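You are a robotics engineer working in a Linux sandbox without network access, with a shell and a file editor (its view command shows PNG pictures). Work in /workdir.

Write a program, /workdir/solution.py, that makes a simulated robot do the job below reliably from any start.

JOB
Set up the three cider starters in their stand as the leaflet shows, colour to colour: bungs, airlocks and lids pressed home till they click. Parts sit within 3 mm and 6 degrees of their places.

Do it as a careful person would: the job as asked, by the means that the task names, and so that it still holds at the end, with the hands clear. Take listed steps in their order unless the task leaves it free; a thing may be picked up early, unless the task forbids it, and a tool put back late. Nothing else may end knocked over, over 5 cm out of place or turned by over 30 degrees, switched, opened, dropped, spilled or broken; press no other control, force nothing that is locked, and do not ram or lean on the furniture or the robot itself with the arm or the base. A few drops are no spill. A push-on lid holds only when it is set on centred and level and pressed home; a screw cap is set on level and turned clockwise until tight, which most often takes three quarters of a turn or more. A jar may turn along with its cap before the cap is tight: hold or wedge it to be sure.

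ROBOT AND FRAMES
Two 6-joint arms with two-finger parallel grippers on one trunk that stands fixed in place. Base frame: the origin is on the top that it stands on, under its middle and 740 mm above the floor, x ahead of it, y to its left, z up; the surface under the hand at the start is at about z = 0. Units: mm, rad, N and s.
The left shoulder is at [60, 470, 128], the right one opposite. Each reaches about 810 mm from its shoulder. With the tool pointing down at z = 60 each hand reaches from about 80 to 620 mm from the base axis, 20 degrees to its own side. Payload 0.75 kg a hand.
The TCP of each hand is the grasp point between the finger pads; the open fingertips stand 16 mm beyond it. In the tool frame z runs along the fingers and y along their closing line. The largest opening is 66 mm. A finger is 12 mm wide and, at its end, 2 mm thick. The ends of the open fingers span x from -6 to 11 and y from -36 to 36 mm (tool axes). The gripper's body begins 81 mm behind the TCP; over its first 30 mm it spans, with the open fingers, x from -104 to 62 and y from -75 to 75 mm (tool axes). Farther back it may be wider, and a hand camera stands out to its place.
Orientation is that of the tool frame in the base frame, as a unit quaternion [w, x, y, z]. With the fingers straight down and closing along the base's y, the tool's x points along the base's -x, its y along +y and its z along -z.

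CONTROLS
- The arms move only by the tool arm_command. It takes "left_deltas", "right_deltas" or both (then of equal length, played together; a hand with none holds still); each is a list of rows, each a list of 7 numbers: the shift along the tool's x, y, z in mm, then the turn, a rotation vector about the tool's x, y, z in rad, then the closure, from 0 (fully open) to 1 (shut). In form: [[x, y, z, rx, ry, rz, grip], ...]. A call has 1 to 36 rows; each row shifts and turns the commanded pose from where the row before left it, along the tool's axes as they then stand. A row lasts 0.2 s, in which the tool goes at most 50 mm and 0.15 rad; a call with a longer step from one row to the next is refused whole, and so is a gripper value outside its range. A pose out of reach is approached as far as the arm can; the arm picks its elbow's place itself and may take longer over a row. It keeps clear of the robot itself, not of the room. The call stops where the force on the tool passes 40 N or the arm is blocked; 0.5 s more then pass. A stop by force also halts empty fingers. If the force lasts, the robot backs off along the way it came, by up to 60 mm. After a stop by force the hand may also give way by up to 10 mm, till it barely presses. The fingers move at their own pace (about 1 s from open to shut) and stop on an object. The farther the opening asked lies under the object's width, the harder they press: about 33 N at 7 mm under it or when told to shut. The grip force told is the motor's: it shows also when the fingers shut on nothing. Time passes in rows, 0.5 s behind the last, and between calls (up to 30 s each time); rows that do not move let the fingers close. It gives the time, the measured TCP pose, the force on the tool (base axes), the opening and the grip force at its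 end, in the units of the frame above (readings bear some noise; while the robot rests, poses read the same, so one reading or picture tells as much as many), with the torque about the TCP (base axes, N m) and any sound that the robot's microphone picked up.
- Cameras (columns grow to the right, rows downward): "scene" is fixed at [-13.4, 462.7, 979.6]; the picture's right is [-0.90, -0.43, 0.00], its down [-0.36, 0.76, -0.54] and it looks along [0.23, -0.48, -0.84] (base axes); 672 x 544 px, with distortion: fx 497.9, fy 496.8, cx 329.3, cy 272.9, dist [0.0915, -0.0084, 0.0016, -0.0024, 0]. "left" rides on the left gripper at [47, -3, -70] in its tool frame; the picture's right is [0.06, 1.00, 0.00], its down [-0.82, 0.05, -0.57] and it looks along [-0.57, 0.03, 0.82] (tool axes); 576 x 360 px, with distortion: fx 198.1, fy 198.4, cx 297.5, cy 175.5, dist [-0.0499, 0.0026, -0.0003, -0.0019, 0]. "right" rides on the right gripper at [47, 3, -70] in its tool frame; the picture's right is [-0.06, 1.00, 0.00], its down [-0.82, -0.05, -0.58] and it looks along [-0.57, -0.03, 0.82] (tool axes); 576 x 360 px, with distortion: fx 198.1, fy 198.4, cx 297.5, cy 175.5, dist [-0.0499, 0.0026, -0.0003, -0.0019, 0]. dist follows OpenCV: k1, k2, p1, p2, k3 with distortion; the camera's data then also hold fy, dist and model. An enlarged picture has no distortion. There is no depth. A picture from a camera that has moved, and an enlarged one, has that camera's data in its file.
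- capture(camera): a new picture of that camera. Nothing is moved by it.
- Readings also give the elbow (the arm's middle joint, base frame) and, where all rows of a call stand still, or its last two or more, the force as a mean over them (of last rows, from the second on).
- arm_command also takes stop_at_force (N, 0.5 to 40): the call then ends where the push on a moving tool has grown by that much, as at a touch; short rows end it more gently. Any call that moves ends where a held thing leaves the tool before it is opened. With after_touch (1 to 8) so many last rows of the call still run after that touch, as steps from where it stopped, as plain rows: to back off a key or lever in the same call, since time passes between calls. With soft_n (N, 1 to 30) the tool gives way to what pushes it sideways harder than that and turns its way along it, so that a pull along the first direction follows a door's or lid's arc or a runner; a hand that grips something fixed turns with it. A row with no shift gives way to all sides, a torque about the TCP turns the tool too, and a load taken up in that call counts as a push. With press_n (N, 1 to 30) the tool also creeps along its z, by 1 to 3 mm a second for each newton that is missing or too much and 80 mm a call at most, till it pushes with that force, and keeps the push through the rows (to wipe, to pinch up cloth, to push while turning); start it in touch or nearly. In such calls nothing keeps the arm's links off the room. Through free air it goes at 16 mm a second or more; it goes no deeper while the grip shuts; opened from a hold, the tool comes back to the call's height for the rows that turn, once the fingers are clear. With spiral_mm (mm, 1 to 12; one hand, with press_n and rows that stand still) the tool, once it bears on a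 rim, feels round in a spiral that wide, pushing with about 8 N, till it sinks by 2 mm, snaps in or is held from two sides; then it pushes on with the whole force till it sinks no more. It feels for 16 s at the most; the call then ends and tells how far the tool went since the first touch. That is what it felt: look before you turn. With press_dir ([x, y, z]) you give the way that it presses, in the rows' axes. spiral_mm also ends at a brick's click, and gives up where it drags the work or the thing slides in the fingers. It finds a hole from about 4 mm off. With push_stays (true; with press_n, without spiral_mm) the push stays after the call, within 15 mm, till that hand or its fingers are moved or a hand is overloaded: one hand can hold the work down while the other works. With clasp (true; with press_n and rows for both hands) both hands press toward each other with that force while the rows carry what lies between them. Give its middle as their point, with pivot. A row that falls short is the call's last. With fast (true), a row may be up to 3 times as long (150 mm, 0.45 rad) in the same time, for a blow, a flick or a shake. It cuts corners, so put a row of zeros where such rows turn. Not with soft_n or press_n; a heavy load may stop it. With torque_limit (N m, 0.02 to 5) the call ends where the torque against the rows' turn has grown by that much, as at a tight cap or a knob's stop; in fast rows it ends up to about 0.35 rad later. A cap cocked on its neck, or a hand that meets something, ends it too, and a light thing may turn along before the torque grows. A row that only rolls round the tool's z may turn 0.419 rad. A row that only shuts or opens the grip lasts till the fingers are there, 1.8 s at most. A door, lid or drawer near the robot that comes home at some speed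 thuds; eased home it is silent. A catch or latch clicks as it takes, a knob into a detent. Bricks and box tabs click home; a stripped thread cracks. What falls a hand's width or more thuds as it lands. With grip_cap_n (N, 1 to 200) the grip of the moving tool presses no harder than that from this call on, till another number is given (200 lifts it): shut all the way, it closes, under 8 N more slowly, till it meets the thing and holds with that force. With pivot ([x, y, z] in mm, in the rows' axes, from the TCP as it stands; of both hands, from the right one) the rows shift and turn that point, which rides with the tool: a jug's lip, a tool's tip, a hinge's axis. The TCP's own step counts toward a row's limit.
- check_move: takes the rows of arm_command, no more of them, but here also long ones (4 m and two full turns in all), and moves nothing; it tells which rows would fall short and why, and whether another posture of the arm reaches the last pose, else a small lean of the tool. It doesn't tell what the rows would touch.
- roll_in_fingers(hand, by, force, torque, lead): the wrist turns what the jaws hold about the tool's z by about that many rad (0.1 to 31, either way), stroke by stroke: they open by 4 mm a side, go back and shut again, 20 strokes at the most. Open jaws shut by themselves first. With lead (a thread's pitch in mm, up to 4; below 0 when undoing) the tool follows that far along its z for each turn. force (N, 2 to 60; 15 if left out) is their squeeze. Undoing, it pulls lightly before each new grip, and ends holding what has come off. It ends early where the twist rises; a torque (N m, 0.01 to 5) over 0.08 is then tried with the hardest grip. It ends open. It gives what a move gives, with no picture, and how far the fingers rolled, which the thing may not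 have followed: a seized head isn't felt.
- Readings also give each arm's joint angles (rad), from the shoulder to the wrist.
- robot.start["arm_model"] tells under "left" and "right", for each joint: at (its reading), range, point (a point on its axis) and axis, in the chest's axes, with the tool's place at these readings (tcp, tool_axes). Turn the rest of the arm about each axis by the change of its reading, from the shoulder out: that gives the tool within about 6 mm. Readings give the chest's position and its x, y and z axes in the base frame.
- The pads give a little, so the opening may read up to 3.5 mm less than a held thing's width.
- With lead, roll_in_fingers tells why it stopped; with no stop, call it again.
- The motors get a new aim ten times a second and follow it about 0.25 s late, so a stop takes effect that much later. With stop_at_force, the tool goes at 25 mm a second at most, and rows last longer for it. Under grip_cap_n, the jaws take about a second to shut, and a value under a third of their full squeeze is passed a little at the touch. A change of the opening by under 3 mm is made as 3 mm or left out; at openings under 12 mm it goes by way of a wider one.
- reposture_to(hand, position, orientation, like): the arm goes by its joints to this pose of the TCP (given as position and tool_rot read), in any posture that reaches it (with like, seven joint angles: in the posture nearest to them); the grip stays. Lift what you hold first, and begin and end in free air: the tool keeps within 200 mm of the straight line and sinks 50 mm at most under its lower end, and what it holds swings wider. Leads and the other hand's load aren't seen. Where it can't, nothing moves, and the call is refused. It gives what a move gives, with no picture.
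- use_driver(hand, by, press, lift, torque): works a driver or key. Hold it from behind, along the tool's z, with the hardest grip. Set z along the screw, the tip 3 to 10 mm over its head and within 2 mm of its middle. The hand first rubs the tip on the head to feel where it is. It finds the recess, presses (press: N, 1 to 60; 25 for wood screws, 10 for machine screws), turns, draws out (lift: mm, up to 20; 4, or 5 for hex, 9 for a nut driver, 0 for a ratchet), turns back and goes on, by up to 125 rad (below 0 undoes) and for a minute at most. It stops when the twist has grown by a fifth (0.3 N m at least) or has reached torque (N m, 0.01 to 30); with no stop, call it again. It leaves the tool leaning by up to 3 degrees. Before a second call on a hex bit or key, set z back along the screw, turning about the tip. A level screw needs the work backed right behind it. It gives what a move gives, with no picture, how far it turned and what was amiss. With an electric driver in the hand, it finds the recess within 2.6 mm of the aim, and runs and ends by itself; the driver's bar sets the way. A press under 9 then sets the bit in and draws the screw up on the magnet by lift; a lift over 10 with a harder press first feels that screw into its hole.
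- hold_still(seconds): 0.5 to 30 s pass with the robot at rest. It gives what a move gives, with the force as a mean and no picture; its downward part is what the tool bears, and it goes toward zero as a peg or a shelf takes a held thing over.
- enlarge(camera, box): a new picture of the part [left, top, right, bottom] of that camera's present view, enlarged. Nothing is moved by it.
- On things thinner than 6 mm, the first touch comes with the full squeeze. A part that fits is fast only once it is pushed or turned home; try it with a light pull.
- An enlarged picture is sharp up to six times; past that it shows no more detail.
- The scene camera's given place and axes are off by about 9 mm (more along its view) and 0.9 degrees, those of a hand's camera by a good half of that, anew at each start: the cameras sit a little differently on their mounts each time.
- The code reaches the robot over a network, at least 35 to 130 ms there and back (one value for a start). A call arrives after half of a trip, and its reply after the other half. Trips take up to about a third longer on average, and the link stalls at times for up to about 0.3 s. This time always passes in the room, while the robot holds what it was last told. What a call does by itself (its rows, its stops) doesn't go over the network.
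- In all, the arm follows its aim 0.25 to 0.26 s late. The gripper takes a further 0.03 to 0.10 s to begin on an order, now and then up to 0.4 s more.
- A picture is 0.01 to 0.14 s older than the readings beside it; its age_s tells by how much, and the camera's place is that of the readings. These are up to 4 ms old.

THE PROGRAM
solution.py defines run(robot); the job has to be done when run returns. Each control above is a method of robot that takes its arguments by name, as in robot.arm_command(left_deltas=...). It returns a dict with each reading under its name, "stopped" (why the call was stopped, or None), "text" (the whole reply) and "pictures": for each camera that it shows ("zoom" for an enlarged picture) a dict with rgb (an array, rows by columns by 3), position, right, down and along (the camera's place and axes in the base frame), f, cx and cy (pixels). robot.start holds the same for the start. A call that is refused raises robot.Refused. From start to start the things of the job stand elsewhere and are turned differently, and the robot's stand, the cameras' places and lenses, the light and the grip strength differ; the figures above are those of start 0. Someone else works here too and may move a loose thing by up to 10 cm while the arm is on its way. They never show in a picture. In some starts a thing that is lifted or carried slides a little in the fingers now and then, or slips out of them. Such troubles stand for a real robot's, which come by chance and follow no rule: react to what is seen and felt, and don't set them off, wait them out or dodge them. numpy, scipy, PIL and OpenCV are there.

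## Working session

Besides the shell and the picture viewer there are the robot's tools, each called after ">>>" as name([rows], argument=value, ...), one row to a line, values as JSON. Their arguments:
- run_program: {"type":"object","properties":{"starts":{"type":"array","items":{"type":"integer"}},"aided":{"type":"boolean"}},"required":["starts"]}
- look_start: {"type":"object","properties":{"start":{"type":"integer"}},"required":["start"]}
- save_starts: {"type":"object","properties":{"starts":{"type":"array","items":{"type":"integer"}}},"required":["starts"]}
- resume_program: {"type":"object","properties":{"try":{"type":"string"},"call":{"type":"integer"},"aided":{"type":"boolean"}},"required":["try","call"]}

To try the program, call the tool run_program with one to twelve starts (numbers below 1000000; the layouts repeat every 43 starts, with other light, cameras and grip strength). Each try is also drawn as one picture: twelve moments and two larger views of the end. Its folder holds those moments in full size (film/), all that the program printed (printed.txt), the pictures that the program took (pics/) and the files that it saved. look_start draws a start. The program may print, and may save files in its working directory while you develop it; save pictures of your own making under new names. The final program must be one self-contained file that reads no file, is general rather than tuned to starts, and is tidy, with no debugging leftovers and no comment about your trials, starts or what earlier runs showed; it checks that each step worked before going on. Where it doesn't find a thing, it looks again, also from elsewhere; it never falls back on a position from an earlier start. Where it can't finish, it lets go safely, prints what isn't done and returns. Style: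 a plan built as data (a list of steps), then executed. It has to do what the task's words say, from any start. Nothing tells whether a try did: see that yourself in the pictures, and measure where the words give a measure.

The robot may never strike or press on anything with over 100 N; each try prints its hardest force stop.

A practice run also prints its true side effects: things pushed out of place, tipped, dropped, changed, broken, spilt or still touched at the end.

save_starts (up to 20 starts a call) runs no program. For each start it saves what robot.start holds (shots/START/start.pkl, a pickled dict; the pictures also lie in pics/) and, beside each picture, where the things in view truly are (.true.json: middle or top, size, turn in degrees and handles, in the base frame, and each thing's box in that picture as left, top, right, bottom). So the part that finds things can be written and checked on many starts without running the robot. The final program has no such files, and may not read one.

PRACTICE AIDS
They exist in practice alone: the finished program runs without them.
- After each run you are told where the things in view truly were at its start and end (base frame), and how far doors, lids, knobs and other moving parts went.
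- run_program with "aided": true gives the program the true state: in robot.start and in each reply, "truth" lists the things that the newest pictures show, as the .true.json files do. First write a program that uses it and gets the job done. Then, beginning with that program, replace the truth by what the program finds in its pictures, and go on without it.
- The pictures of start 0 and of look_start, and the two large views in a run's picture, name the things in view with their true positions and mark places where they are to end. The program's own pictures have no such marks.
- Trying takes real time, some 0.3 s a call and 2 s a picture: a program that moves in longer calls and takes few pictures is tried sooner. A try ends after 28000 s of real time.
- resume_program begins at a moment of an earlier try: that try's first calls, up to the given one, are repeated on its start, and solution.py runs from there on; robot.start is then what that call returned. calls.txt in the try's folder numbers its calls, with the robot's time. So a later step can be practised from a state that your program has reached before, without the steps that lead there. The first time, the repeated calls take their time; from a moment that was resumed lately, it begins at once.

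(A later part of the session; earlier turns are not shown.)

```bash
cd /workdir && cat src/60_room.py src/70_world.py
```

```text
# --------------------------------------------------------------- clearance

def balls(points, radius):
    return np.c_[points, np.full(len(points), radius)]


def finger_balls(opening):
    z = np.array([16, 9, 1, -9, -20, -33, -47, -61, -75])
    back, front, thick = (np.interp(-z, [-16, 20, 60], v) for v in ([-2.3, -15.2, -20], [7.7, 15, 20], [1.5, 17.6, 32]))
    points = np.vstack([np.c_[x, y + opening / 2, z] for x, y in
                        ((back, 0 * z), (front, 0 * z), (back, thick / 3), (front, thick), ((back + front) / 2, thick))])
    return balls(np.r_[points, points * [1, -1, 1]], 0)


# The hand's body and camera, and the forearm and upper arm by their share of the link: balls with a margin.
HAND_BALLS = np.vstack([
    balls(grid([-17, 17], span(-66, 66, 22), [-94]), 17),
    balls(grid([48], [-9, 9], [-70, -90]), 19),
    balls(grid([-82, -55], [-12, 12], [-113, -130]), 26),
    balls(grid([-15, 15], [-15, 15], [-115, -140]), 30),
    balls(grid([0], [0], [-170, -200]), 40),
])
# Solids of each kind: (half sizes of a box, or radius and half height of a cylinder; height of the middle).
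SOLIDS = {
    "stand": [((150, 48, 16), 0)], "lost stand": [((250, 150, 16), 0)], "holder": [((85, 22, 13), 0)],
    "bottle": [((28, 44), -17), ((23, 4), 31), ((17, 13), 48)],
    "bung": [((16.5, 7), 6), ((11.7, 6), -7)], "airlock": [((17, 23), 10), ((4, 10), -23)],
    "bell": [((11, 17), 0)], "lid": [((20.5, 5.5), 0)],
    "mast": [((56, 40), 40), ((38, 600), 600)], "base": [((112, 10), 10), ((76, 75), 75)],
    "leaflet": [((3, 212, 145), 143)], "prop": [((60, 212, 60), 60)],
}


def surface(kind):
    """Points on a part's surface, in its own frame."""
    profile = [(size[0], z + h) for size, z in SOLIDS[kind] for h in np.linspace(-size[1], size[1], 2 + int(size[1] / 15))]
    return rings(*profile)[::4]


def bodies(kind):
    """The outlines of a thing's solids."""
    return [Edge(z * Z + (grid(*np.outer(size, [-1, 1])) if len(size) == 3 else rings((size[0], -size[1]), size))) for size, z in SOLIDS[kind]]


def distance(kind, pose, points):
    """The distance of points from a thing's surface; below zero inside."""
    local, least = (points - origin(pose)) @ pose[:3, :3], np.inf
    for size, z in SOLIDS[kind]:
        flat = abs(local - z * Z)
        over = (flat if len(size) == 3 else np.stack([norm(flat[..., :2]), flat[..., 2]], -1)) - size
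        least = np.minimum(least, norm(np.maximum(over, 0)) + np.minimum(over.max(-1), 0))
    return least


def arm_balls(arm, q, opening):
    """Balls (x, y, z, radius) that cover an arm at the joint readings q."""
    pose = arm.true_pose(q)
    elbow, wrist = np.moveaxis(arm.chain.links(q)[2][..., 2:4, None, :], -3, 0)
    share = np.linspace(0, 1, 7)[:, None]
    hand = np.vstack([finger_balls(opening), HAND_BALLS])
    points = np.concatenate([place(pose, hand[:, :3]), elbow + share * (wrist - elbow)], -2)
    return points, np.r_[hand[:, 3], [50] * len(share)]


# ------------------------------------------------------------------- world

@dataclass(eq=False)
class Thing:
    kind: str
    colour: str = None
    pose: np.ndarray = None   # where it was last seen
    lost: bool = True
    fell: bool = False        # so it may rest in any way
    starter: str = None       # the colour of the starter in which it sits
    doubted: bool = False     # the last look did not find it there
    presses: int = 0
    clicked: bool = False
    home: bool = False

    def __str__(self):
        return self.kind if self.colour in (None, "white") else "%s %s" % (self.colour, self.kind)

    def found(self, pose):
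        self.pose, self.lost = pose, False

    def askew(self):
        return abs(np.degrees(tilt(self.pose)) - RESTS[self.kind][0][0]) > 30


def resting(kind, pose):
    """The nearest pose in which a thing of this kind rests on the table."""
    degrees, z = min(RESTS[kind], key=lambda rest: abs(rest[0] - np.degrees(tilt(pose))))
    along = axis(pose) if 0 < degrees < 180 else pose[:3, 0]
    return frame([pose[0, 3], pose[1, 3], z], rot(np.arctan2(along[1], along[0]) * Z) @ rot(np.radians(degrees) * Y))


def apart(a, b):
    """How far two poses are apart, seen from above."""
    return norm((origin(a) - origin(b))[:2])


def clusters(found, radius):
    """Groups finds (score, view, fit) by place, the best supported group first."""
    while found:
        spots = np.array([origin(fit.pose)[:2] for _, _, fit in found])
        near = norm(spots[:, None] - spots) < radius
        weights = np.array([score for score, _, _ in found]) ** 6
        members = near[np.argmax(near @ weights)]
        yield sorted((f for f, member in zip(found, members) if member), key=lambda f: -f[0])
        found = [f for f, member in zip(found, members) if not member]


class World:
    """What is known of the things and the room, and the looking that finds it out."""

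    # Hand poses, for the left arm and mirrored for the right one: bearing and distance from the
    # shoulder, height, and the hand's yaw, lean and sideways tip.
    PARK = (0.2, 250, 250, 0, 0, 0)
    SURVEY = [(0.4, 280, 230, -0.6, -0.4, -0.2), (0.3, 250, 290, -1.5, 0.4, -0.2), (0.5, 420, 280, -1.3, 0.4, 0),
              (1.6, 290, 230, -2.1, -0.2, -0.2), (1.1, 440, 280, -1.2, -0.6, -0.2), (0.8, 480, 260, 2.1, -0.5, 0.2),
              (0.8, 410, 280, 1.7, -0.5, -0.1), (0.15, 250, 270, 1.1, 0.3, 0), (0.3, 260, 260, 0.7, -0.3, 0)]
    SCATTER = (0.3, 50, 15, 0.6, 0.15, 0.1)
    WALL_HEIGHT = 290
    FINGER_BOX = (168, 90, 428, 252)
    ON_TABLE = np.r_[100, 100, 0.1, 1e-3, 1e-3, 0.5]

    def __init__(self, robot):
        self.arms = [Arm(robot, name) for name in HANDS]
        self.fixtures = self.stand, self.holder, self.leaflet = [Thing("stand"), Thing("holder"), Thing("leaflet")]
        self.parts = [Thing(kind, "white" if kind == "bell" else colour) for kind in KINDS for colour in COLOURS]
        self.walls = np.array([660.0, 600.0, -560.0])
        self.sightings = []
        self.feet = {}
        self.imagined = []
        self.mishaps = []
        self.random = np.random.default_rng(0)

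    def other(self, arm):
        return self.arms[self.arms.index(arm) - 1]

    @staticmethod
    def station(arm, bearing, reach, height, yaw, lean, tip):
        s = -arm.side
        pose = frame(arm.chain.shoulder * [1, 1, 0] + reach * heading(s * bearing) + height * Z,
                     hand_pose(s * (bearing + yaw), lean) @ rot(s * tip * X))
        return arm.joints(pose)

    # The first look round

    def first_survey(self):
        views = []
        for arm in self.arms:
            self.visit(arm, self.PARK)
        for arm in self.arms:
            fingers = 0
            for spot in self.SURVEY:
                self.visit(arm, spot)
                views.append(arm.look())
                if fingers < 2:
                    fingers += self.see_fingers(arm)
            self.visit(arm, self.PARK)
        self.first_calibration(views)
        self.find_walls(views)
        for thing in self.fixtures:
            self.find_fixture(views, thing)
        self.find_bottles(views)
        self.find_small_parts(views)

    def visit(self, arm, spot):
        with suppress(Trouble):
            arm.follow([self.station(arm, *spot)])
        arm.wait()

    def see_fingers(self, arm):
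        """Finds the open fingers in the hand's own picture, which tells where its camera sits."""
        view = arm.look(self.FINGER_BOX)
        view.pose = arm.camera_in_hand()
        edges = finger_edges(arm.opening)
        guess = best_shift([view], edges, None, frame(), grid(span(-18, 18, 1.5), span(-18, 18, 1.5), span(-16, 16, 8)), 4)
        fit = fit_shape([view], edges, None, guess, [5, 5, 8, 0.02, 0.02, 0.03], (12, 8, 5, 3, 2))
        if fit.support > 0.85:
            self.sightings.append(Sighting(view, Landmark(frame(), np.r_[[0.1] * 3, [1e-3] * 3], False), fit, True))
        return fit.support > 0.85

    def first_calibration(self, views):
        """Calibrates the arms on the small parts: first roughly on the coloured ones, then on all."""
        fingers = list(self.sightings)
        for doubt, radius, limits in (((8, 0.05), 90, (60, 40, 25, 15, 10, 7, 5, 4, 3)), ((2, 0.015), 15, (6, 4, 3, 3))):
            self.sightings = list(fingers)
            found = [(kind, colour, (score, view, fit)) for view in views for score, kind, colour, fit in small_parts(view, doubt)
                     if score > 0.7 and (kind != "bell" or radius < 50)]
            for key in dict.fromkeys(f[:2] for f in found):
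                for group in list(clusters([f[2] for f in found if f[:2] == key], radius))[:3 if key[0] == "bell" else 1]:
                    landmark = Landmark(resting(key[0], group[0][2].pose), self.ON_TABLE)
                    self.sightings += [Sighting(view, landmark, fit) for _, view, fit in group]
            calibrate(self.arms, self.sightings, limits)
            for view in views:
                view.pose = view.arm.camera_pose(view.q)

    def find_walls(self, views):
        table = cv2.blur(top_view(views, ["table"], 0)["table"], (5, 5))
        xs, ys = TABLE
        ahead = np.percentile(table[:, abs(ys) < 560], 75, axis=1) < 0.6
        beside = np.percentile(table[(xs > 200) & (xs < 620)], 60, axis=0) < 0.6
        self.walls = np.array([min(xs[ahead & (xs > 600)], default=xs[-1]), min(ys[beside & (ys > 540)], default=ys[-1]),
                               max(ys[beside & (ys < -540)], default=ys[0])])

    def find_fixture(self, views, thing):
        """Looks for the stand, the holder or the leaflet anywhere in the views."""
        score, pose = match(views, *PATTERNS[thing.kind])
        if score > PATTERN_SCORES[thing.kind]:
            thing.found(resting(thing.kind, pose))
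            if thing is self.stand:
                fit = fit_shape(facing(views, thing.pose), OUTLINES["stand"], None, thing.pose, [5, 5, 0.1, 1e-3, 1e-3, 0.05])
                self.move_stand(fit.pose)

    def missing(self, kind, colour):
        return next((thing for thing in self.parts if thing.lost and (thing.kind, thing.colour) == (kind, colour)), None)

    def find_bottles(self, views):
        for _, colour, pose in bottles(views):
            thing = self.missing("bottle", colour)
            if thing and not self.taken("bottle", pose):
                thing.found(pose)

    def find_small_parts(self, views):
        seen = [(kind, colour, (score, view, fit)) for view in views for score, kind, colour, fit in small_parts(view) if score > 0.55]
        groups = [(sum(f[0] ** 6 for f in group), key, group) for key in dict.fromkeys(f[:2] for f in seen)
                  for group in clusters([f[2] for f in seen if f[:2] == key], 15)]
        for weight, (kind, colour), group in sorted(groups, key=lambda g: -g[0]):
            thing, pose = self.missing(kind, colour), resting(kind, group[0][2].pose)
            if thing and weight > 0.08 and not self.taken(kind, pose):
                thing.found(resting(kind, fit_shape([f[1] for f in group], OUTLINES[kind], colour, pose, self.ON_TABLE, (3, 2)).pose))

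    # Keeping track of things

    def standing(self):
        """The things that have a place and are not in a hand."""
        return [t for t in self.fixtures + self.parts if t.pose is not None and all(t is not arm.held for arm in self.arms)]

    def taken(self, kind, pose):
        """Whether something is known to be where a thing seems to be."""
        others = [t for t in self.standing() if not t.lost and t is not self.leaflet]
        return any(distance(t.kind, t.pose, origin(pose)) < (20 if kind == "bottle" else 5) for t in others)

    def notice_moves(self, view):
        """Follows the loose small parts that a view shows at new places, and gives them."""
        moved = []
        seen = [(kind, colour, fit) for score, kind, colour, fit in small_parts(view)
                if score > 0.75 and norm(view.local(origin(fit.pose))) < 300]
        for kind, colour, fit in seen:
            gone = [t for t in self.standing() if (t.kind, t.colour) == (kind, colour) and not t.starter and not t.fell
                    and apart(t.pose, fit.pose) < 130 and all(apart(t.pose, other.pose) > 12 for _, _, other in seen)]
            if gone and not self.taken(kind, fit.pose):
                moved.append(min(gone, key=lambda t: apart(t.pose, fit.pose)))
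                moved[-1].found(resting(kind, fit.pose))
        return moved

    def lookouts(self, thing):
        """Places from which to look for a lost thing, as (arm, joint readings); those that face its last place come first."""
        found = []
        for arm in self.arms:
            for spot in np.tile(self.SURVEY, (4, 1)) + self.random.normal(size=(4 * len(self.SURVEY), 6)) * self.SCATTER:
                q = self.station(arm, *spot)
                if arm.chain.room(q) > 0.1 and self.clearance(arm, q, 66) > 25:
                    cost = self.random.random() * (1 + 150 * len(self.mishaps))
                    if thing.pose is not None:
                        local = origin(inverse(arm.camera_pose(q)) @ thing.pose)
                        cost += norm(local) + 500 * norm(unit(local) - unit(np.array([0, -0.35, 1])))
                    found.append((cost, arm, q))
        return [f[1:] for f in sorted(found, key=lambda f: f[0])[:12]]

    def suspects(self, view, thing):
        """The pixels at which a view shows a lost part's colour and nothing known, the nearest to its last place first."""
        ink = view.ink[thing.colour].copy()
        for kind, pose in self.obstacles([t for t in self.standing() if t.lost]):
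            ink[cv2.dilate(np.uint8(view.silhouette(bodies(kind), pose)), np.ones((5, 5))) > 0] = 0
        found = [(0 if thing.pose is None else apart(thing.pose, frame(spot)), middle) for _, middle, spot, area in patches(view, ink)
                 if 120 < area < 9000 and TABLE[0][0] < spot[0] < self.walls[0] and self.walls[2] < spot[1] < self.walls[1]]
        return [middle for _, middle in sorted(found, key=lambda f: f[0])[:3]]

    def drop(self, arm):
        """Notes that a part has left the hand: into a starter that was waiting for it, or to somewhere unknown."""
        thing, pose, arm.held = arm.held, arm.pose @ arm.in_hand, None
        for colour in COLOURS:
            waiting = thing.colour in (colour, "white") and len(self.starter(colour)) == KINDS.index(thing.kind)
            if waiting and apart(pose, self.seat(thing.kind, colour)) < 12:
                thing.starter, thing.pose, thing.doubted = colour, self.seat(thing.kind, colour), True
        if not thing.starter:
            thing.pose, thing.lost, thing.fell = resting(thing.kind, pose), True, True

    # The starters

    def move_stand(self, pose):
        self.stand.found(pose)
        for colour, x in SOCKETS.items():
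            self.move_starter(colour, place(pose, np.array([[x, 4, -16]]))[0])

    def move_starter(self, colour, foot):
        self.feet[colour] = foot
        for thing in self.starter(colour):
            thing.pose = self.seat(thing.kind, colour)

    def starter(self, colour):
        """The parts that sit in one socket, from the bottom up."""
        return [thing for thing in self.parts if thing.starter == colour]

    def seat(self, kind, colour):
        return frame(self.feet[colour] + FITTINGS[kind].height * Z)

    def goal(self, kind, colour):
        return nudge(self.seat(kind, colour), FITTINGS[kind].let_go * Z)

    @contextmanager
    def imagine(self, kind, colours):
        """For a while, takes the earlier steps as done, and this one for these colours."""
        self.imagined = [(k, self.seat(k, colour)) for k in KINDS[:KINDS.index(kind) + 1]
                         for colour in (colours if k == kind else COLOURS)]
        yield
        self.imagined = []

    # Clearance

    def obstacles(self, ignore=()):
        found = self.imagined + [("mast", frame())] + [("base", frame(arm.chain.shoulder * [1, 1, 0])) for arm in self.arms]
        for thing in self.standing():
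            if thing is self.leaflet:
                found += [("leaflet", thing.pose @ frame(rotation=rot(LEAFLET_LEAN * Y))), ("prop", thing.pose @ frame(85 * X))]
            elif thing not in ignore:
                found.append(("lost stand" if thing is self.stand and thing.lost else thing.kind, thing.pose))
        return found

    def room_for(self, points, radii, ignore=()):
        """The least distance of each set of balls from the walls and the things, up to 60 mm."""
        x, y, z = np.moveaxis(points, -1, 0)
        low_walls = np.maximum(np.minimum(self.walls[0] - x, y - self.walls[2]), z - self.WALL_HEIGHT)
        room = np.minimum(np.minimum(low_walls, self.walls[1] - y) + 10, 60.0 + radii)
        for kind, pose in self.obstacles(ignore):
            size = max(norm(np.array(size)) + abs(height) for size, height in SOLIDS[kind])
            near = (abs(x - pose[0, 3]) < size + 70) & (abs(y - pose[1, 3]) < size + 70) & (z < pose[2, 3] + size + 70)
            room[near] = np.minimum(room[near], distance(kind, pose, points[near]))
        return (room - radii).min(-1)

    def clearance(self, arm, q, opening, ignore=()):
        """How clear of the table and the things an arm is at the joint readings q."""
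        points, radii = arm_balls(arm, q, opening)
        height = (points[..., 2] - radii).min(-1)
        return np.minimum.reduce([self.room_for(points, radii, ignore), 3.5 * height, height + 5])

    def travel_room(self, arm, q):
        """How clear an arm and its load are, also of the other arm; below zero where a bottle would tip."""
        room = self.clearance(arm, q, arm.opening)
        other = self.other(arm)
        (points, radii), (far, sizes) = ((p[..., -len(HAND_BALLS) - 7::2, :], r[-len(HAND_BALLS) - 7::2])
                                         for p, r in (arm_balls(arm, q, 0), arm_balls(other, other.q, 0)))
        room = np.minimum(room, (norm(points[..., None, :] - far) - radii[:, None] - sizes).min((-1, -2)) - 60)
        if arm.held:
            pose = arm.true_pose(q) @ arm.in_hand
            points = place(pose, surface(arm.held.kind))
            room = np.minimum.reduce([room, self.room_for(points, 0), points[..., 2].min(-1)])
            if arm.held.kind == "bottle":
                room[tilt(pose) > max(0.25, 1.2 * tilt(arm.pose @ arm.in_hand))] = -100
        return room

    def misgivings(self, arm, q):
        """A cost for joint readings near those of a try that went wrong."""
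        return sum(2 * ramp(-abs(q - at).max(-1), -0.6, -0.2) for who, at in self.mishaps if who is arm)
```

```bash
cd /workdir && cat src/80_plan.py
```

```text
# ---------------------------------------------------------------- planning

@dataclass
class Grip:
    """How the fingers meet a part."""
    hands: np.ndarray      # the hand's poses in the part's frame, one for each of SPINS
    lean: float            # degrees between the fingers and the part's axis
    cost: float            # of working at a starter with this lean
    width: float           # of the part between the fingers
    opening: float         # of the fingers as they come and go
    squeeze: float         # with none, the fingertips rest on the part's top


def grips(leans, width, opening, squeeze, height, depth, lowest=-np.inf):
    """A grip for each lean.  The fingers meet the part at `height` along its axis, `depth` beyond the TCP;
    their tips stay above the height `lowest`."""
    found = []
    for lean, cost in leans.items():
        turn = hand_pose(SPINS, np.radians(lean))
        touch = (2.5 + (0 if squeeze else 5) * np.sign(lean)) * X + depth * Z
        poses = frame(height * Z - turn @ touch, turn)
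        tips = place(poses, np.array([[-2.3, 0, 16], [7.7, 0, 16]]))[..., 2].min()
        found.append(Grip(nudge(poses, max(lowest - tips, 0) * Z), lean, cost, width, opening, squeeze))
    return found


SPINS = np.radians(span(0, 345, 15))
UPRIGHT = {12: 0, 0: 0.2, 25: 0.6, -12: 0.8, -25: 2, 38: np.inf}
STEEP = {12: 0, 0: 0.2, 25: 0.3, -12: 0.8, 38: 1, -25: 1.5, 50: 3, 60: 5}
SIDEWAYS = {55: 0, 65: 0.3, 78: 0.8, 90: 1.5, 30: 0, 12: 0} | dict.fromkeys((105, 120, -60, -75, -90, -105, -120), 20)
TURNING = dict.fromkeys((45, -45, 90, -90, 135, -135), np.inf)
GRIPS = {
    "bottle": grips(UPRIGHT, 34, 52, 200, height=57, depth=3, lowest=41),
    "bung": grips(STEEP, 33, 49, 10, height=7, depth=9, lowest=1),
    "airlock": grips(SIDEWAYS, 33.6, 50, 200, height=2, depth=5, lowest=-12),
    "bell": grips(STEEP, 22, 38, 10, height=13, depth=11, lowest=7),
    "lid": grips(STEEP, 41, 57, 10, height=1, depth=11, lowest=-3.3),
}
# For a part that has fallen over and has to be turned on the table first.
TURNS = {
    "bottle": grips(TURNING | {55: np.inf}, 56, 66, 200, height=0, depth=4),
    "bung": grips(TURNING, 33, 49, 10, height=6, depth=9),
    "airlock": grips(TURNING, 33.6, 50, 200, height=10, depth=5),
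    "bell": grips(TURNING, 22, 38, 10, height=0, depth=9),
    "lid": grips(TURNING, 41, 57, 10, height=0, depth=11),
}
PRESSES = {
    "bung": grips(STEEP, 0, 18, 0, height=13, depth=16, lowest=13),
    "airlock": grips(STEEP, 33.6, 50, 200, height=22, depth=5, lowest=-12),
    "lid": grips(STEEP, 0, 20, 0, height=5.5, depth=16, lowest=5.5),
}
HOVER = 55
RELAY_COST = 2.5


@dataclass
class Way:
    """A way to hold a part at a pose: the hand's pose in the part's frame, and the joint readings above it."""
    cost: float
    arm: Arm
    grip: Grip
    pose: np.ndarray
    hand: np.ndarray
    above: np.ndarray


def arm_ways(world, arm, thing, pose, options):
    """For each of these grips, the best way to hold a thing at a pose; its cost is infinite if there is none."""
    opening = max(grip.opening for grip in options)
    poses = pose @ np.array([grip.hands for grip in options])
    lowest = place(poses, finger_balls(opening)[:, :3])[..., 2].min(-1)
    poses = np.repeat(nudge(poses, np.clip(2 - lowest, 0, 5)[..., None] * Z)[:, :, None], 2, 2)
    slant = abs(poses[..., 2, 1])
    q, above = both = np.stack([arm.joints(nudge(poses, z * Z), np.array([False, True])) for z in (0, HOVER)])
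    room, wrist = arm.chain.room(both).min(0), np.nan_to_num(abs(both[..., 4]).min(0))
    good = (room > 0.07) & (wrist > 0.25) & (np.nan_to_num(abs(q - above)).max(-1) < 0.7) & (slant < 0.45) & (origin(poses)[..., 2] > 150 * poses[..., 2, 2])
    cost = np.full(room.shape, np.inf)
    if good.any():
        clear = world.clearance(arm, np.linspace(q[good], above[good], 3), opening, [thing]).min(0)
        cost[good] = (np.where(clear > 2.5, (np.maximum(8 - clear, 0) / 3) ** 2 - clear / 100, np.inf)
                      + (np.maximum(0.35 - room[good], 0) / 0.2) ** 2 + (np.maximum(0.7 - wrist[good], 0) / 0.4) ** 2
                      + (np.maximum(0.95 - above[good][:, 2], 0) / 0.3) ** 2
                      + abs(q[good]) @ [0, 0, 0, 0.3, 0, 0.1] + 0.3 * (q[good][:, 4] < 0)
                      + 6 * slant[good] + 0.5 * arm.give(q[good]) + world.misgivings(arm, above[good]))
    best = [(k, *np.unravel_index(np.argmin(row), row.shape)) for k, row in enumerate(cost)]
    return [Way(cost[at], arm, options[at[0]], pose, inverse(pose) @ poses[at], above[at]) for at in best]


def ways(world, thing, pose, options, arms=None):
    return [way for arm in arms or world.arms for way in arm_ways(world, arm, thing, pose, options)]


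def starter_ways(world, thing, pose, options, arms=None):
    return [replace(way, cost=way.cost + way.grip.cost) for way in ways(world, thing, pose, options, arms)]


def costs(options):
    return np.array([way.cost for way in options])


def cheapest(options, trouble):
    way = min(options, key=lambda way: way.cost, default=None)
    if way is None or way.cost == np.inf:
        raise Trouble(trouble)
    return way


def grips_for(thing):
    return GRIPS[thing.kind] + (TURNS[thing.kind] if thing.askew() else [])


def free_poses(world, thing):
    """Poses on the free table that suit one arm or both: in a part's usual rest, and half way there if it is askew."""
    spots = grid(span(-20, 600, 20), span(-600, 600, 20), [10])
    size = 65 if thing.kind == "bottle" and thing.askew() else 35
    room = world.room_for(spots[:, None] + np.multiply.outer([0, 100], Z), np.array([size, 50]), [thing])
    left, right = (((norm((spots - arm.chain.shoulder)[:, :2]) - 370) / 100) ** 2 for arm in world.arms)
    cramped = np.where(room < 12, np.inf, -np.minimum(room, 30) / 15)
    for reach in [left + right] * 6 + [2 * left, 2 * right] * 4:
        k = np.argmin(reach + cramped)
        if cramped[k] < np.inf:
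            yield from (nudge(pose, spots[k] * [1, 1, 0]) for pose in rest_poses(RESTS[thing.kind][:1 + thing.askew()], 6))
        cramped[norm(spots - spots[k]) < 70] = np.inf


def relays(world, thing, last):
    """Where a part could be put down on its way.  `last` is the cost of each arm and grip at the way's end.

    Gives the poses, the cost of each arm and grip at each pose, and the cost of going on from each."""
    with world.imagine(thing.kind, COLOURS):
        poses = list(free_poses(world, thing))
        table = np.array([costs(ways(world, thing, pose, grips_for(thing))) for pose in poses]).reshape(len(poses), len(last))
    ends = last
    for _ in range(3):
        onward = RELAY_COST + (table + ends).min(1)
        ends = np.minimum(last, (table + onward[:, None]).min(0, initial=np.inf))
    return poses, table, onward


def plan_pick(world, thing, goal, direct):
    """The best way to pick a part up, so as to take it to its goal directly or by way of the table."""
    picks = ways(world, thing, thing.pose, grips_for(thing))
    last = costs(starter_ways(world, thing, goal, grips_for(thing)))
    rest = last if direct else last + np.inf
    if (costs(picks) + rest).min() > costs(picks).min() + last.min() + RELAY_COST + 1:
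        _, table, onward = relays(world, thing, last)
        rest = np.minimum(rest, (table + onward[:, None]).min(0, initial=np.inf))
    return cheapest([replace(way, cost=way.cost + cost) for way, cost in zip(picks, rest)], "no way to move the %s" % thing)


def plan_put(world, arm, goal, direct):
    """The best way to put the held part down: at its goal, or on the table on its way there.  With no goal, anywhere."""
    thing = arm.held
    held = [replace(arm.grip, hands=frame(rotation=rot(SPINS[:, None] * Z)) @ inverse(arm.in_hand))]
    options = starter_ways(world, thing, goal, held, [arm]) if direct else []
    last = np.zeros(2 * len(grips_for(thing))) if goal is None else costs(starter_ways(world, thing, goal, grips_for(thing)))
    if costs(options).min(initial=np.inf) > last.min() + RELAY_COST + 1:
        poses, _, onward = relays(world, thing, last)
        with world.imagine(thing.kind, COLOURS):
            for k in np.argsort(onward):
                if onward[k] < costs(options).min(initial=np.inf):
                    options += [replace(way, cost=way.cost + onward[k]) for way in arm_ways(world, arm, thing, poses[k], held)]
    return cheapest(options, "no way to put the %s down" % thing)


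def plan_press(world, thing):
    """The best way to press a part in its starter, or just to look at it there."""
    options = PRESSES.get(thing.kind, GRIPS[thing.kind])
    return cheapest(starter_ways(world, thing, thing.pose if thing.kind in PRESSES else world.goal(thing.kind, thing.starter), options),
                    "no way to get at the %s" % thing)


def plan_order(world, kind):
    """The order of the starters in which no part stands in the way of a later one."""

    @cache
    def cost(colour, before):
        with world.imagine(kind, before):
            return costs(starter_ways(world, None, world.goal(kind, colour), GRIPS[kind])).min(initial=100)

    return min(permutations(COLOURS), key=lambda order: sum(cost(c, frozenset(order[:k])) for k, c in enumerate(order)))


def hemmed_in(world, thing):
    """Whether the starters, as they grow, will make a part hard to get at."""
    now = costs(ways(world, thing, thing.pose, grips_for(thing))).min()
    with world.imagine(thing.kind, COLOURS):
        return costs(ways(world, thing, thing.pose, grips_for(thing))).min() > now + RELAY_COST


def route(world, arm, goal):
    """Joint waypoints to a goal that keep clear of everything, and keep a bottle upright."""
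    ends = np.array([arm.q, goal])
    lifted = [arm.joints(nudge(arm.true_pose(q), z * Z), q[4] < 0) for q in ends for z in (30, 70, 120, 180)]
    mixed = np.linspace(*ends, 100) + world.random.normal(size=(100, 6)) * [0.25, 0.3, 0.3, 0.1, 0.3, 0.3]
    spots = np.linspace(*origin(arm.true_pose(ends)), 240) + world.random.uniform([-120, -120, 0], [80, 120, 150], (240, 3))
    level = arm.joints(frame(spots, rot(world.random.uniform(-np.pi, np.pi, (240, 1)) * Z) @ arm.pose[:3, :3]), arm.q[4] < 0)
    nodes = np.vstack([ends, lifted, world.station(arm, *world.PARK), mixed, level])
    nodes = nodes[(arm.chain.room(nodes) > 0.05) | (np.arange(len(nodes)) < 2)]
    room = world.travel_room(arm, nodes)
    nodes, room = (v[(room > 15) | (np.arange(len(room)) < 2)] for v in (nodes, room))
    lengths = norm((nodes[:, None] - nodes) * [2, 2, 2, 0.7, 1, 0.4]) + 0.3
    checked = set()
    for _ in range(600 if room[1] > 0 else 0):
        _, previous = dijkstra(lengths, indices=0, return_predecessors=True)
        if previous[1] < 0:
            break
        way = [1]
        while way[0]:
            way.insert(0, previous[way[0]])
        for a, b in zip(way, way[1:]):
            if (a, b) not in checked:
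                path = np.linspace(nodes[a], nodes[b], int(lengths[a, b] * 14) + 3)
                run = np.r_[0, np.cumsum(norm(np.diff(origin(arm.chain.pose(path)), axis=0)))]
                needed = np.minimum(np.minimum(room[a] + 0.1 * run, room[b] + 0.1 * (run[-1] - run)), 22) - 2
                if (world.travel_room(arm, path) < needed).any():
                    lengths[a, b] = lengths[b, a] = np.inf
                    break
                checked.add((a, b))
        else:
            return nodes[way[1:]]
    raise Trouble("no clear way for the %s arm" % arm.name)
```

```bash
cd /workdir && cat src/90_job.py; cat dev/full.py
```

```text
# --------------------------------------------------------------------- job

class Job:
    """The skills that carry out the steps."""

    # How well a pose is known before a look (shift, turn).
    ON_TABLE = np.r_[4, 4, 0.5, 0.005, 0.005, 0.1]
    IN_SOCKET = np.r_[3, 3, 0.6, 0.002, 0.002, 0.002]
    IN_HAND = np.r_[1, 0.7, 1, 0.015, 0.03, 0.015]
    SLID = np.r_[4, 1, 4, 0.03, 0.15, 0.03]
    # Where a part that does not go in is tried next, from its place.
    PECKS = [0 * X] + [1.5 * heading(k * 0.8 * np.pi) for k in range(3)]
    TRIES = 6
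    PRESS_TRIES = 3

    def __init__(self, robot):
        self.world = World(robot)
        self.heading_for = None, None

    # Moving about

    def travel(self, arm, goal):
        self.heading_for = arm, goal
        self.park(self.world.other(arm))
        arm.follow(route(self.world, arm, goal), 0.6 if arm.held else 1.0)
        arm.wait()

    def park(self, arm):
        goal = self.world.station(arm, *World.PARK)
        if abs(arm.q - goal).max() > 0.1:
            arm.follow(route(self.world, arm, goal))

    def let_go(self, arm, opening):
        arm.relax()
        arm.set_opening(opening)
        arm.held = None
        arm.rise()

    # Looking

    def see_table(self, arm):
        """Checks that the small parts around the hand are where they were."""
        moved = self.world.notice_moves(self.hide_tall(arm, arm.look()))
        if moved:
            raise Trouble("the %s has been moved" % moved[0])

    def hide_tall(self, arm, view):
        """Masks the starters and the held part in a view."""
        for thing in self.world.parts:
            if thing.starter or thing is arm.held:
                view.block(bodies(thing.kind), thing.pose if thing.starter else arm.pose @ arm.in_hand)
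        return view

    def fit_part(self, view, thing, guess, reach):
        edges = close_up(thing.kind, guess)
        start = best_shift([view], edges, thing.colour, guess, shifts_within(reach, 1), 3)
        return fit_shape([view], edges, thing.colour, guess, self.ON_TABLE, (8, 5, 3, 2), start)

    def see_part(self, arm, thing, reach):
        """Measures a loose part that should lie within reach of its known place."""
        view = arm.zoom(place(thing.pose, surface(thing.kind)))
        fit = self.fit_part(view, thing, thing.pose, reach)
        if thing.fell and thing.kind in ("bell", "lid"):
            other = self.fit_part(view, thing, thing.pose @ frame(rotation=DOWN), reach)
            if other.support > 0.5 and other.merit > 1.2 * fit.merit:
                thing.pose = resting(thing.kind, other.pose)
                raise Trouble("the %s is the other way round" % thing)
        if fit.support < 0.45 or fit.in_sight < 0.4:
            thing.lost = True
            raise Trouble("the %s is not where it was" % thing)
        rest = resting(thing.kind, fit.pose)
        thing.pose = nudge(rest, (fit.pose[2, 3] - rest[2, 3]) * Z)

    def see_held(self, arm):
        """Measures how the part sits in the hand.  Gives how far it has slid, in mm."""
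        thing, before = arm.held, arm.in_hand
        squash = 1 if thing.kind == "bottle" else min((arm.opening + 1) / arm.grip.width, 1)
        edges = [edge.moved(scale=[1, squash, 1]) for edge in close_up(thing.kind, thing.pose)]
        view = arm.zoom(place(arm.pose @ before, surface(thing.kind)))
        view.pose = arm.camera_in_hand()
        start = best_shift([view], edges, thing.colour, before, grid(span(-3, 3, 0.5), span(-2, 2, 0.5), [0]), 3)
        fit = fit_shape([view], edges, thing.colour, before, self.IN_HAND, (8, 5, 3, 2), start)
        needed = max(fit.support + 0.15, 0.5)
        for turn in span(-0.9, 0.9, 0.15) if fit.support < 0.6 else ():
            guess = nudge(before, turn=turn * Y)
            guess = best_shift([view], edges, thing.colour, guess, grid(span(-14, 14, 1), [0], span(-14, 14, 2)), 3)
            other = fit_shape([view], edges, thing.colour, guess, self.SLID, (8, 5, 3, 2))
            if other.support > max(fit.support, needed) and other.in_sight > 0.4:
                fit = other
        if fit.support > 0.45:
            arm.hold(thing, fit.pose)
        return max(norm(origin(arm.in_hand) - origin(before)), 40 * norm(axis(arm.in_hand) - axis(before)))

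    def see_stand(self, arm):
        world, edges = self.world, CLOSE_UPS["stand"]
        view = self.hide_tall(arm, arm.look())
        start = best_shift([view], edges, None, world.stand.pose, shifts_within(6, 1))
        fit = fit_shape([view], edges, None, world.stand.pose, [4, 4, 0.5, 0.002, 0.002, 0.03], (4, 3, 2), start)
        if fit.in_sight < 0.1:
            raise Trouble("the stand is out of sight")
        if fit.support < 0.4:
            world.stand.lost = True
            raise Trouble("the stand is not where it was")
        world.move_stand(fit.pose)

    def see_starter(self, arm, colour):
        """Measures where a starter's top is, and checks that its topmost part is there."""
        world = self.world
        top = world.starter(colour)[-1]
        foot, edges = frame(world.feet[colour]), STARTERS[top.kind]
        view = arm.zoom(place(foot, np.vstack([edge.points for edge in edges])))
        if arm.held:
            view.block(bodies(arm.held.kind), arm.pose @ arm.in_hand)
        start = best_shift([view], edges, colour, foot, shifts_within(7, 0.7), 3)
        fit = fit_shape([view], edges, colour, frame(origin(foot) * [1, 1, 0]), self.IN_SOCKET, (8, 5, 3, 2), start)
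        checks_bell = top.kind in ("bell", "lid") and not top.home
        white = bell_showing(view, fit.pose) if checks_bell else 0
        if fit.in_sight < 0.15 or white is None:
            raise Trouble("the %s is out of sight" % top)
        if fit.support < 0.4 or checks_bell and (white > 0.4) != (top.kind == "bell"):
            if top.doubted and not top.home:
                top.starter, top.clicked, top.lost, top.fell = None, False, True, True
                top.pose = resting(top.kind, top.pose)
            else:
                world.stand.lost = fit.support < 0.4
            top.doubted = not top.doubted
            raise Trouble("the %s does not sit as it should" % top)
        top.doubted = False
        world.move_starter(colour, origin(fit.pose))

    def spot_part(self, arm, view, thing):
        """Looks closely at whatever in a view could be a lost part, resting in any way."""
        for pixel in self.world.suspects(view, thing):
            guesses = likely_rests(view, thing.kind, thing.colour, pixel)
            close = arm.zoom(np.vstack([place(guess, surface(thing.kind)) for guess in guesses]))
            fit = max((self.fit_part(close, thing, guess, 3) for guess in guesses), key=lambda fit: fit.merit)
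            sure = fit.support > 0.55 and banded(close, fit.pose, thing.colour) if thing.kind == "bottle" else fit.support > 0.7
            if sure and fit.in_sight > 0.6 and not self.world.taken(thing.kind, fit.pose):
                thing.found(resting(thing.kind, fit.pose))
                thing.fell |= thing.askew()
                return

    def search(self, thing):
        """Looks for a lost thing from one place after another."""
        world, views = self.world, []
        for arm, q in world.lookouts(thing):
            with suppress(Trouble):
                self.travel(arm, q)
                views.append(arm.look())
                if thing in world.fixtures:
                    world.find_fixture(views, thing)
                else:
                    self.spot_part(arm, views[-1], thing)
            if not thing.lost:
                return
        raise Trouble("the %s is nowhere to be seen" % thing)

    # Handling

    def pick(self, thing, colour, direct):
        way = plan_pick(self.world, thing, self.world.goal(thing.kind, colour), direct)
        arm = way.arm
        arm.grip = way.grip
        arm.set_opening(way.grip.opening)
        self.travel(arm, way.above)
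        self.see_table(arm)
        self.see_part(arm, thing, 8)
        arm.descend(thing.pose @ way.hand, (28,))
        arm.wait()
        self.see_part(arm, thing, 3)
        arm.descend(thing.pose @ way.hand, (10, 0))
        arm.set_opening(0, way.grip.squeeze)
        arm.wait()
        if not arm.grips():
            raise Trouble("the fingers missed the %s" % thing)
        pose = inverse(arm.pose) @ thing.pose
        arm.hold(thing, frame(origin(pose) * [1, 0, 1], rot(swing(axis(pose), unit(axis(pose) * [1, 0, 1]))) @ pose[:3, :3]))
        arm.rise()
        self.see_held(arm)

    def put(self, arm, colour, direct):
        """Takes the held part into its starter, or to the table on its way there.  With no colour, just sets it down."""
        thing, goal = arm.held, self.world.goal(arm.held.kind, colour) if colour else None
        way = plan_put(self.world, arm, goal, direct)
        self.travel(arm, way.above)
        if way.pose is goal:
            arm.look()
        else:
            self.see_table(arm)
        if self.see_held(arm) > 4:
            raise Trouble("the %s slid in the fingers" % thing)
        if way.pose is goal:
            self.insert(arm, colour)
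        else:
            arm.descend(arm.aim(way.pose), (25, 12, 6))
            arm.lower(arm.aim(way.pose), -4, 1.0)
            thing.found(resting(thing.kind, arm.pose @ arm.in_hand))
            self.let_go(arm, arm.grip.opening)

    def insert(self, arm, colour):
        world, thing, fitting = self.world, arm.held, FITTINGS[arm.held.kind]
        leaning = abs(arm.grip.lean) > 32
        sight = fitting.entry + 7 if leaning else fitting.let_go + HOVER
        for peck in self.PECKS:
            if leaning or peck.any():
                arm.descend(arm.aim(world.seat(thing.kind, colour)), (sight + 10, sight))
                arm.wait()
            if peck.any():
                self.see_held(arm)
            if thing.kind == "bottle":
                self.see_stand(arm)
            else:
                self.see_starter(arm, colour)
            hand = nudge(arm.aim(world.seat(thing.kind, colour)), peck)
            arm.descend(hand, [fitting.entry + h for h in (20, 9, 3) if fitting.entry + h < sight - 3])
            if arm.lower(hand, fitting.let_go) < (fitting.entry + fitting.let_go) / 2:
                break
            arm.relax()
        else:
            raise Trouble("the %s does not go in" % thing)
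        thing.starter, thing.pose, thing.presses = colour, world.seat(thing.kind, colour), 0
        if fitting.push:
            arm.push_home(hand, fitting.push)
        self.let_go(arm, arm.grip.width + 6 if thing.kind == "bell" else arm.grip.opening)
        if not self.needs_press(thing):
            self.see_starter(arm, colour)
            thing.home = True

    def needs_press(self, thing):
        thing.clicked |= any(arm.clicked for arm in self.world.arms)
        return thing.kind in PRESSES and not thing.clicked and thing.presses < self.PRESS_TRIES

    def finish(self, thing):
        """Checks a part that sits in its starter, and presses it home if it needs that."""
        way = plan_press(self.world, thing)
        arm = way.arm
        arm.grip = way.grip
        arm.set_opening(way.grip.opening)
        self.travel(arm, way.above)
        self.see_starter(arm, thing.starter)
        if self.needs_press(thing):
            hand = thing.pose @ way.hand
            arm.descend(hand, (22, 10, 1 if way.grip.squeeze else 7))
            if way.grip.squeeze:
                arm.set_opening(0, way.grip.squeeze)
            arm.push_home(hand, np.inf)
            thing.presses += 1
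            self.let_go(arm, way.grip.opening)
            if self.needs_press(thing):
                raise Trouble("the %s does not click" % thing)
            self.see_starter(arm, thing.starter)
        thing.home = True

    # Getting over mishaps

    def recover(self, arm):
        """Finds out what a hand still holds, and takes it up into the clear."""
        arm.wait()
        if arm.held and (arm.held.starter or not arm.grips()):
            self.world.drop(arm)
        if not arm.held and arm.closure == 1:
            self.let_go(arm, arm.grip.opening)
        elif self.world.travel_room(arm, arm.q[None])[0] < 15:
            arm.rise()

    def attempt(self, skill, *arguments):
        try:
            skill(*arguments)
        except (Trouble, np.linalg.LinAlgError) as trouble:
            print("Trouble:", trouble)
            self.world.mishaps.append(self.heading_for)
            for arm in self.world.arms:
                with suppress(Trouble):
                    self.recover(arm)

    def advance(self, thing, colour, direct):
        """Does the next thing that brings a part nearer to its place, whatever state it is in."""
        world = self.world
        holder = next((arm for arm in world.arms if arm.held), None)
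        if holder:
            self.put(holder, None if world.stand.lost else colour, direct and not world.stand.lost)
        elif world.stand.lost or thing.lost:
            self.search(world.stand if world.stand.lost else thing)
        elif thing.starter:
            self.finish(thing)
        else:
            self.pick(thing, colour, direct)

    def work(self, thing, done, colour=None, direct=False):
        """Works on one thing until it is done or has failed too often, and ends with empty hands."""
        world = self.world
        world.mishaps = []
        for arm in world.arms:
            arm.clicked = False
        for _ in range(5 * self.TRIES):
            if len(world.mishaps) >= self.TRIES or not any(arm.held for arm in world.arms) and done():
                break
            self.attempt(self.advance, thing, colour, direct)
        for arm in world.arms:
            for skill in [self.set_down] * self.TRIES + [self.let_down] * 2:
                if arm.held:
                    self.attempt(skill, arm)

    def set_down(self, arm):
        self.put(arm, None, False)

    def let_down(self, arm):
        """Lowers the held part onto whatever is below it."""
        floor = nudge(arm.pose, -arm.pose[2, 3] * Z)
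        for _ in range(4):
            arm.lower(floor, 0, 1.0)
        self.world.drop(arm)
        self.let_go(arm, arm.grip.opening)

    # The steps of the plan; each tells whether the next may follow

    def survey(self):
        """Calibrates the arms and finds everything."""
        world = self.world
        world.first_survey()
        self.work(world.stand, lambda: not world.stand.lost)
        for thing in world.fixtures + world.parts:
            if thing.lost and not world.stand.lost:
                self.attempt(self.search, thing)
        return not world.stand.lost

    def make_room(self):
        """Moves those small parts to the free table that the starters would hem in."""
        for thing, colour in zip(self.world.parts, COLOURS * len(KINDS)):
            if thing.kind != "bottle" and not thing.lost:
                self.work(thing, lambda: not thing.lost and not hemmed_in(self.world, thing), colour)
        return True

    def part_for(self, kind, colour):
        seat = self.world.seat(kind, colour)
        fitting = [t for t in self.world.parts if t.kind == kind and t.colour in (colour, "white") and t.starter in (colour, None)]
        return min(fitting, key=lambda t: (not t.starter, np.inf if t.lost else apart(t.pose, seat)))

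    def fit_all(self, kind):
        """Brings the three parts of a kind home; one that fails is tried again after the others."""
        for colour in plan_order(self.world, kind) * 3:
            thing = self.part_for(kind, colour)
            self.work(thing, lambda: thing.home, colour, True)
        return all(thing.home for thing in self.world.parts if thing.kind == kind)

    def withdraw(self):
        for arm in self.world.arms * 3:
            self.attempt(self.park, arm)

    def report(self):
        undone = ["%s (%s)" % (t, "no click heard" if t.home else "not fitted") for t in self.world.parts
                  if not t.home or t.kind in PRESSES and not t.clicked]
        print("Not done: " + ", ".join(undone) if undone else "All three starters are set up.")


def run(robot):
    job = Job(robot)
    for step, *details in PLAN:
        if not getattr(job, step)(*details):
            break
    job.withdraw()
    job.report()

# ---- dev instrumentation
import json
DEV=type('D',(),{})(); DEV.R=None; DEV.G=frame(); DEV.lines=[]; DEV.truth={}; DEV.seen=[]
def note(*a):
    DEV.lines.append('%4d t%4.0f '%(len(DEV.R.log),DEV.R.t)+' '.join(str(x) for x in a))
def true_of(t,near=None):
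    for e in DEV.R.log[:-12:-1]:
        c=[x for k,cc,x in truth_list(e['reply']) if (k,cc)==(t.kind,t.colour)]
        if c:
            x=min(c,key=lambda x:0 if near is None else norm(np.array(x['centre'])-near))
            return np.array(x['centre']),x['tilt']
    return np.full(3,np.nan),-1
def vs(t,pose):
    if pose is None: return 'lost'
    p=origin(DEV.G@pose); c,tilt=true_of(t,p)
    return 'est-true %s tilt %.0f/%s true %s'%((p-c).round(1),np.degrees(np.arccos(np.clip(pose[2,2],-1,1))),tilt,c)
def wrap_(cls,name,before=None,after=None):
    f=getattr(cls,name)
    def g(self,*a,**k):
        if before: before(self,*a,**k)
        try: r=f(self,*a,**k)
        except Trouble as e:
            if after and name.startswith('see_'): after(self,None,*a,**k)
            raise
        if after: after(self,r,*a,**k)
        return r
    setattr(cls,name,g)
_fit=fit_shape
def fit_shape(views,edges,colour,guess,*a,**k):
    r=_fit(views,edges,colour,guess,*a,**k); DEV.fit=r
    if DEV.R and DEV.R.tag and len(views)==1 and DEV.R.log[-1]['name'] in('capture','enlarge') and DEV.inside:
        DEV.R.log[-1].setdefault('fits',[]).append(dict(pose=views[0].pose,edges=[(e.points,e.ink,e.inner,e.seen_from) for e in edges],colour=colour,guess=guess,fit=r.pose,support=r.support,blocked=np.packbits(views[0].ink['blocked']>0),light=views[0].light))
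    return r
DEV.inside=False
def tag(s): DEV.R.tag=s; DEV.inside=True
def sup():
    DEV.inside=False; F=DEV.R.log[-1].get('fits') or [dict(support=-1)]
    return 'sup %.2f/%.2f'%(F[0]['support'],max(f['support'] for f in F))
def lean_(hand): return round(np.degrees(np.arctan2(-hand[2,0],-hand[2,2])))
wrap_(Job,'see_part',lambda s,a,t,r:(tag('part %s'%t),setattr(DEV,'p0',t.pose)),lambda s,f,a,t,r:note('  see_part',t,sup(),'moved',None if t.pose is None else gap(DEV.p0,t.pose)[:3].round(1),vs(t,t.pose)))
wrap_(Job,'see_held',lambda s,a:(tag('held %s'%a.held),setattr(DEV,'p0',a.in_hand)),lambda s,f,a:note('  see_held',a.held,sup(),'w',a.opening,'dG',(origin(a.in_hand)-origin(DEV.p0)).round(1),np.degrees(swing(axis(DEV.p0),axis(a.in_hand))).round(0),vs(a.held,a.pose@a.in_hand)))
wrap_(Job,'see_stand',lambda s,a:tag('stand'),lambda s,f,a:note('  see_stand',sup(),vs(s.world.stand,s.world.stand.pose)))
wrap_(Job,'see_starter',lambda s,a,c:(tag('top %s'%s.world.starter(c)[-1]),setattr(DEV,'top',s.world.starter(c)[-1]),setattr(DEV,'p0',s.world.feet[c])),lambda s,f,a,c:note('  see_starter',DEV.top,sup(),'moved',(s.world.feet[c]-DEV.p0).round(1),vs(DEV.top,DEV.top.pose)))
for n in ('pick','finish','search'): wrap_(Job,n,lambda s,t,*a,n=n:(note(n.upper(),t,*a),setattr(DEV.R,'tag',n+' '+str(t))))
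wrap_(Job,'put',lambda s,a,*r:(note('PUT',a.held,*r,a.name,'lean',a.grip.lean,lean_(inverse(a.in_hand))),setattr(DEV.R,'tag','put '+str(a.held))))
class Abort(BaseException): pass
DEV.mishaps=0; DEV.limit=10; DEV.tmax=2600
def _rec(s,a):
    if a.name!='left': return
    DEV.inside=False
    note('RECOVER',sys.exc_info()[1]); DEV.mishaps+=1
    if DEV.mishaps>=DEV.limit: raise Abort()
wrap_(Job,'recover',_rec)
def _time(s,*a,**k):
    if DEV.R.t>DEV.tmax: raise Abort()
wrap_(Job,'travel',_time)
wrap_(Job,'travel',None,lambda s,r,a,g:note('  at',a.name,origin(a.pose).round(0),'q',a.q.round(2),'miss',gap(a.true_pose(g),a.pose)[:3].round(1)))
wrap_(Arm,'descend',None,lambda s,r,p,h:note('    descend',h[-1],'miss',gap(nudge(p,h[-1]*Z),s.pose)[:3].round(1),np.degrees(gap(p,s.pose)[3:]).round(1)))
def _sunk(s,r,p,st,push=0.):
    e=DEV.R.log[-1]['reply']; t=s.held
    note('    sink %.1f push %.0f'%(st,push),'off',gap(p,s.pose)[:3].round(1),np.degrees(gap(p,s.pose)[3:]).round(1),'Fz',e[s.name+'_force'][2],e.get('heard',''))
wrap_(Arm,'sink',None,_sunk)
wrap_(Job,'spot_part',lambda s,a,v,t:tag('spot %s'%t),lambda s,f,a,v,t:note('  spot',t,sup(),'lost' if t.lost else vs(t,t.pose)))
wrap_(Job,'see_table',lambda s,a:setattr(DEV.R,'tag','table'))
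_bell=bell_showing
def bell_showing(v,f):
    r=_bell(v,f); note('    white',r); return r
def _cmd(s,r,rows,**k):
    if r['stopped'] or r.get('heard'): note('    !!',s.name,r['stopped'],r.get('heard'),'F',r[s.name+'_force'],'w',s.opening)
wrap_(Arm,'command',None,_cmd)
def _surveyed(w,r): DEV.G=check_world(w,dict(truth=list({(x['name'],tuple(x['centre'])):x for e in DEV.R.log for x in e['reply'].get('truth') or []}.values())))
wrap_(World,'first_survey',None,_surveyed)
import sys
_run=run
def run(robot):
    R=DEV.R=Rec(robot)
    try: _run(R)
    except Abort: print('ABORT')
    except Exception: print(traceback.format_exc()[-1500:])
    finally:
        print('calls',len(R.log),'t',R.t)
        open('trace.txt','w').write('\n'.join(DEV.lines)+'\n')
        for e in R.log:
            for p in e['reply'].get('pictures',{}).values(): p['jpg']=cv2.imencode('.webp',np.asarray(p.pop('rgb')),[cv2.IMWRITE_WEBP_QUALITY,101])[1]
        R.save(G=DEV.G)
```

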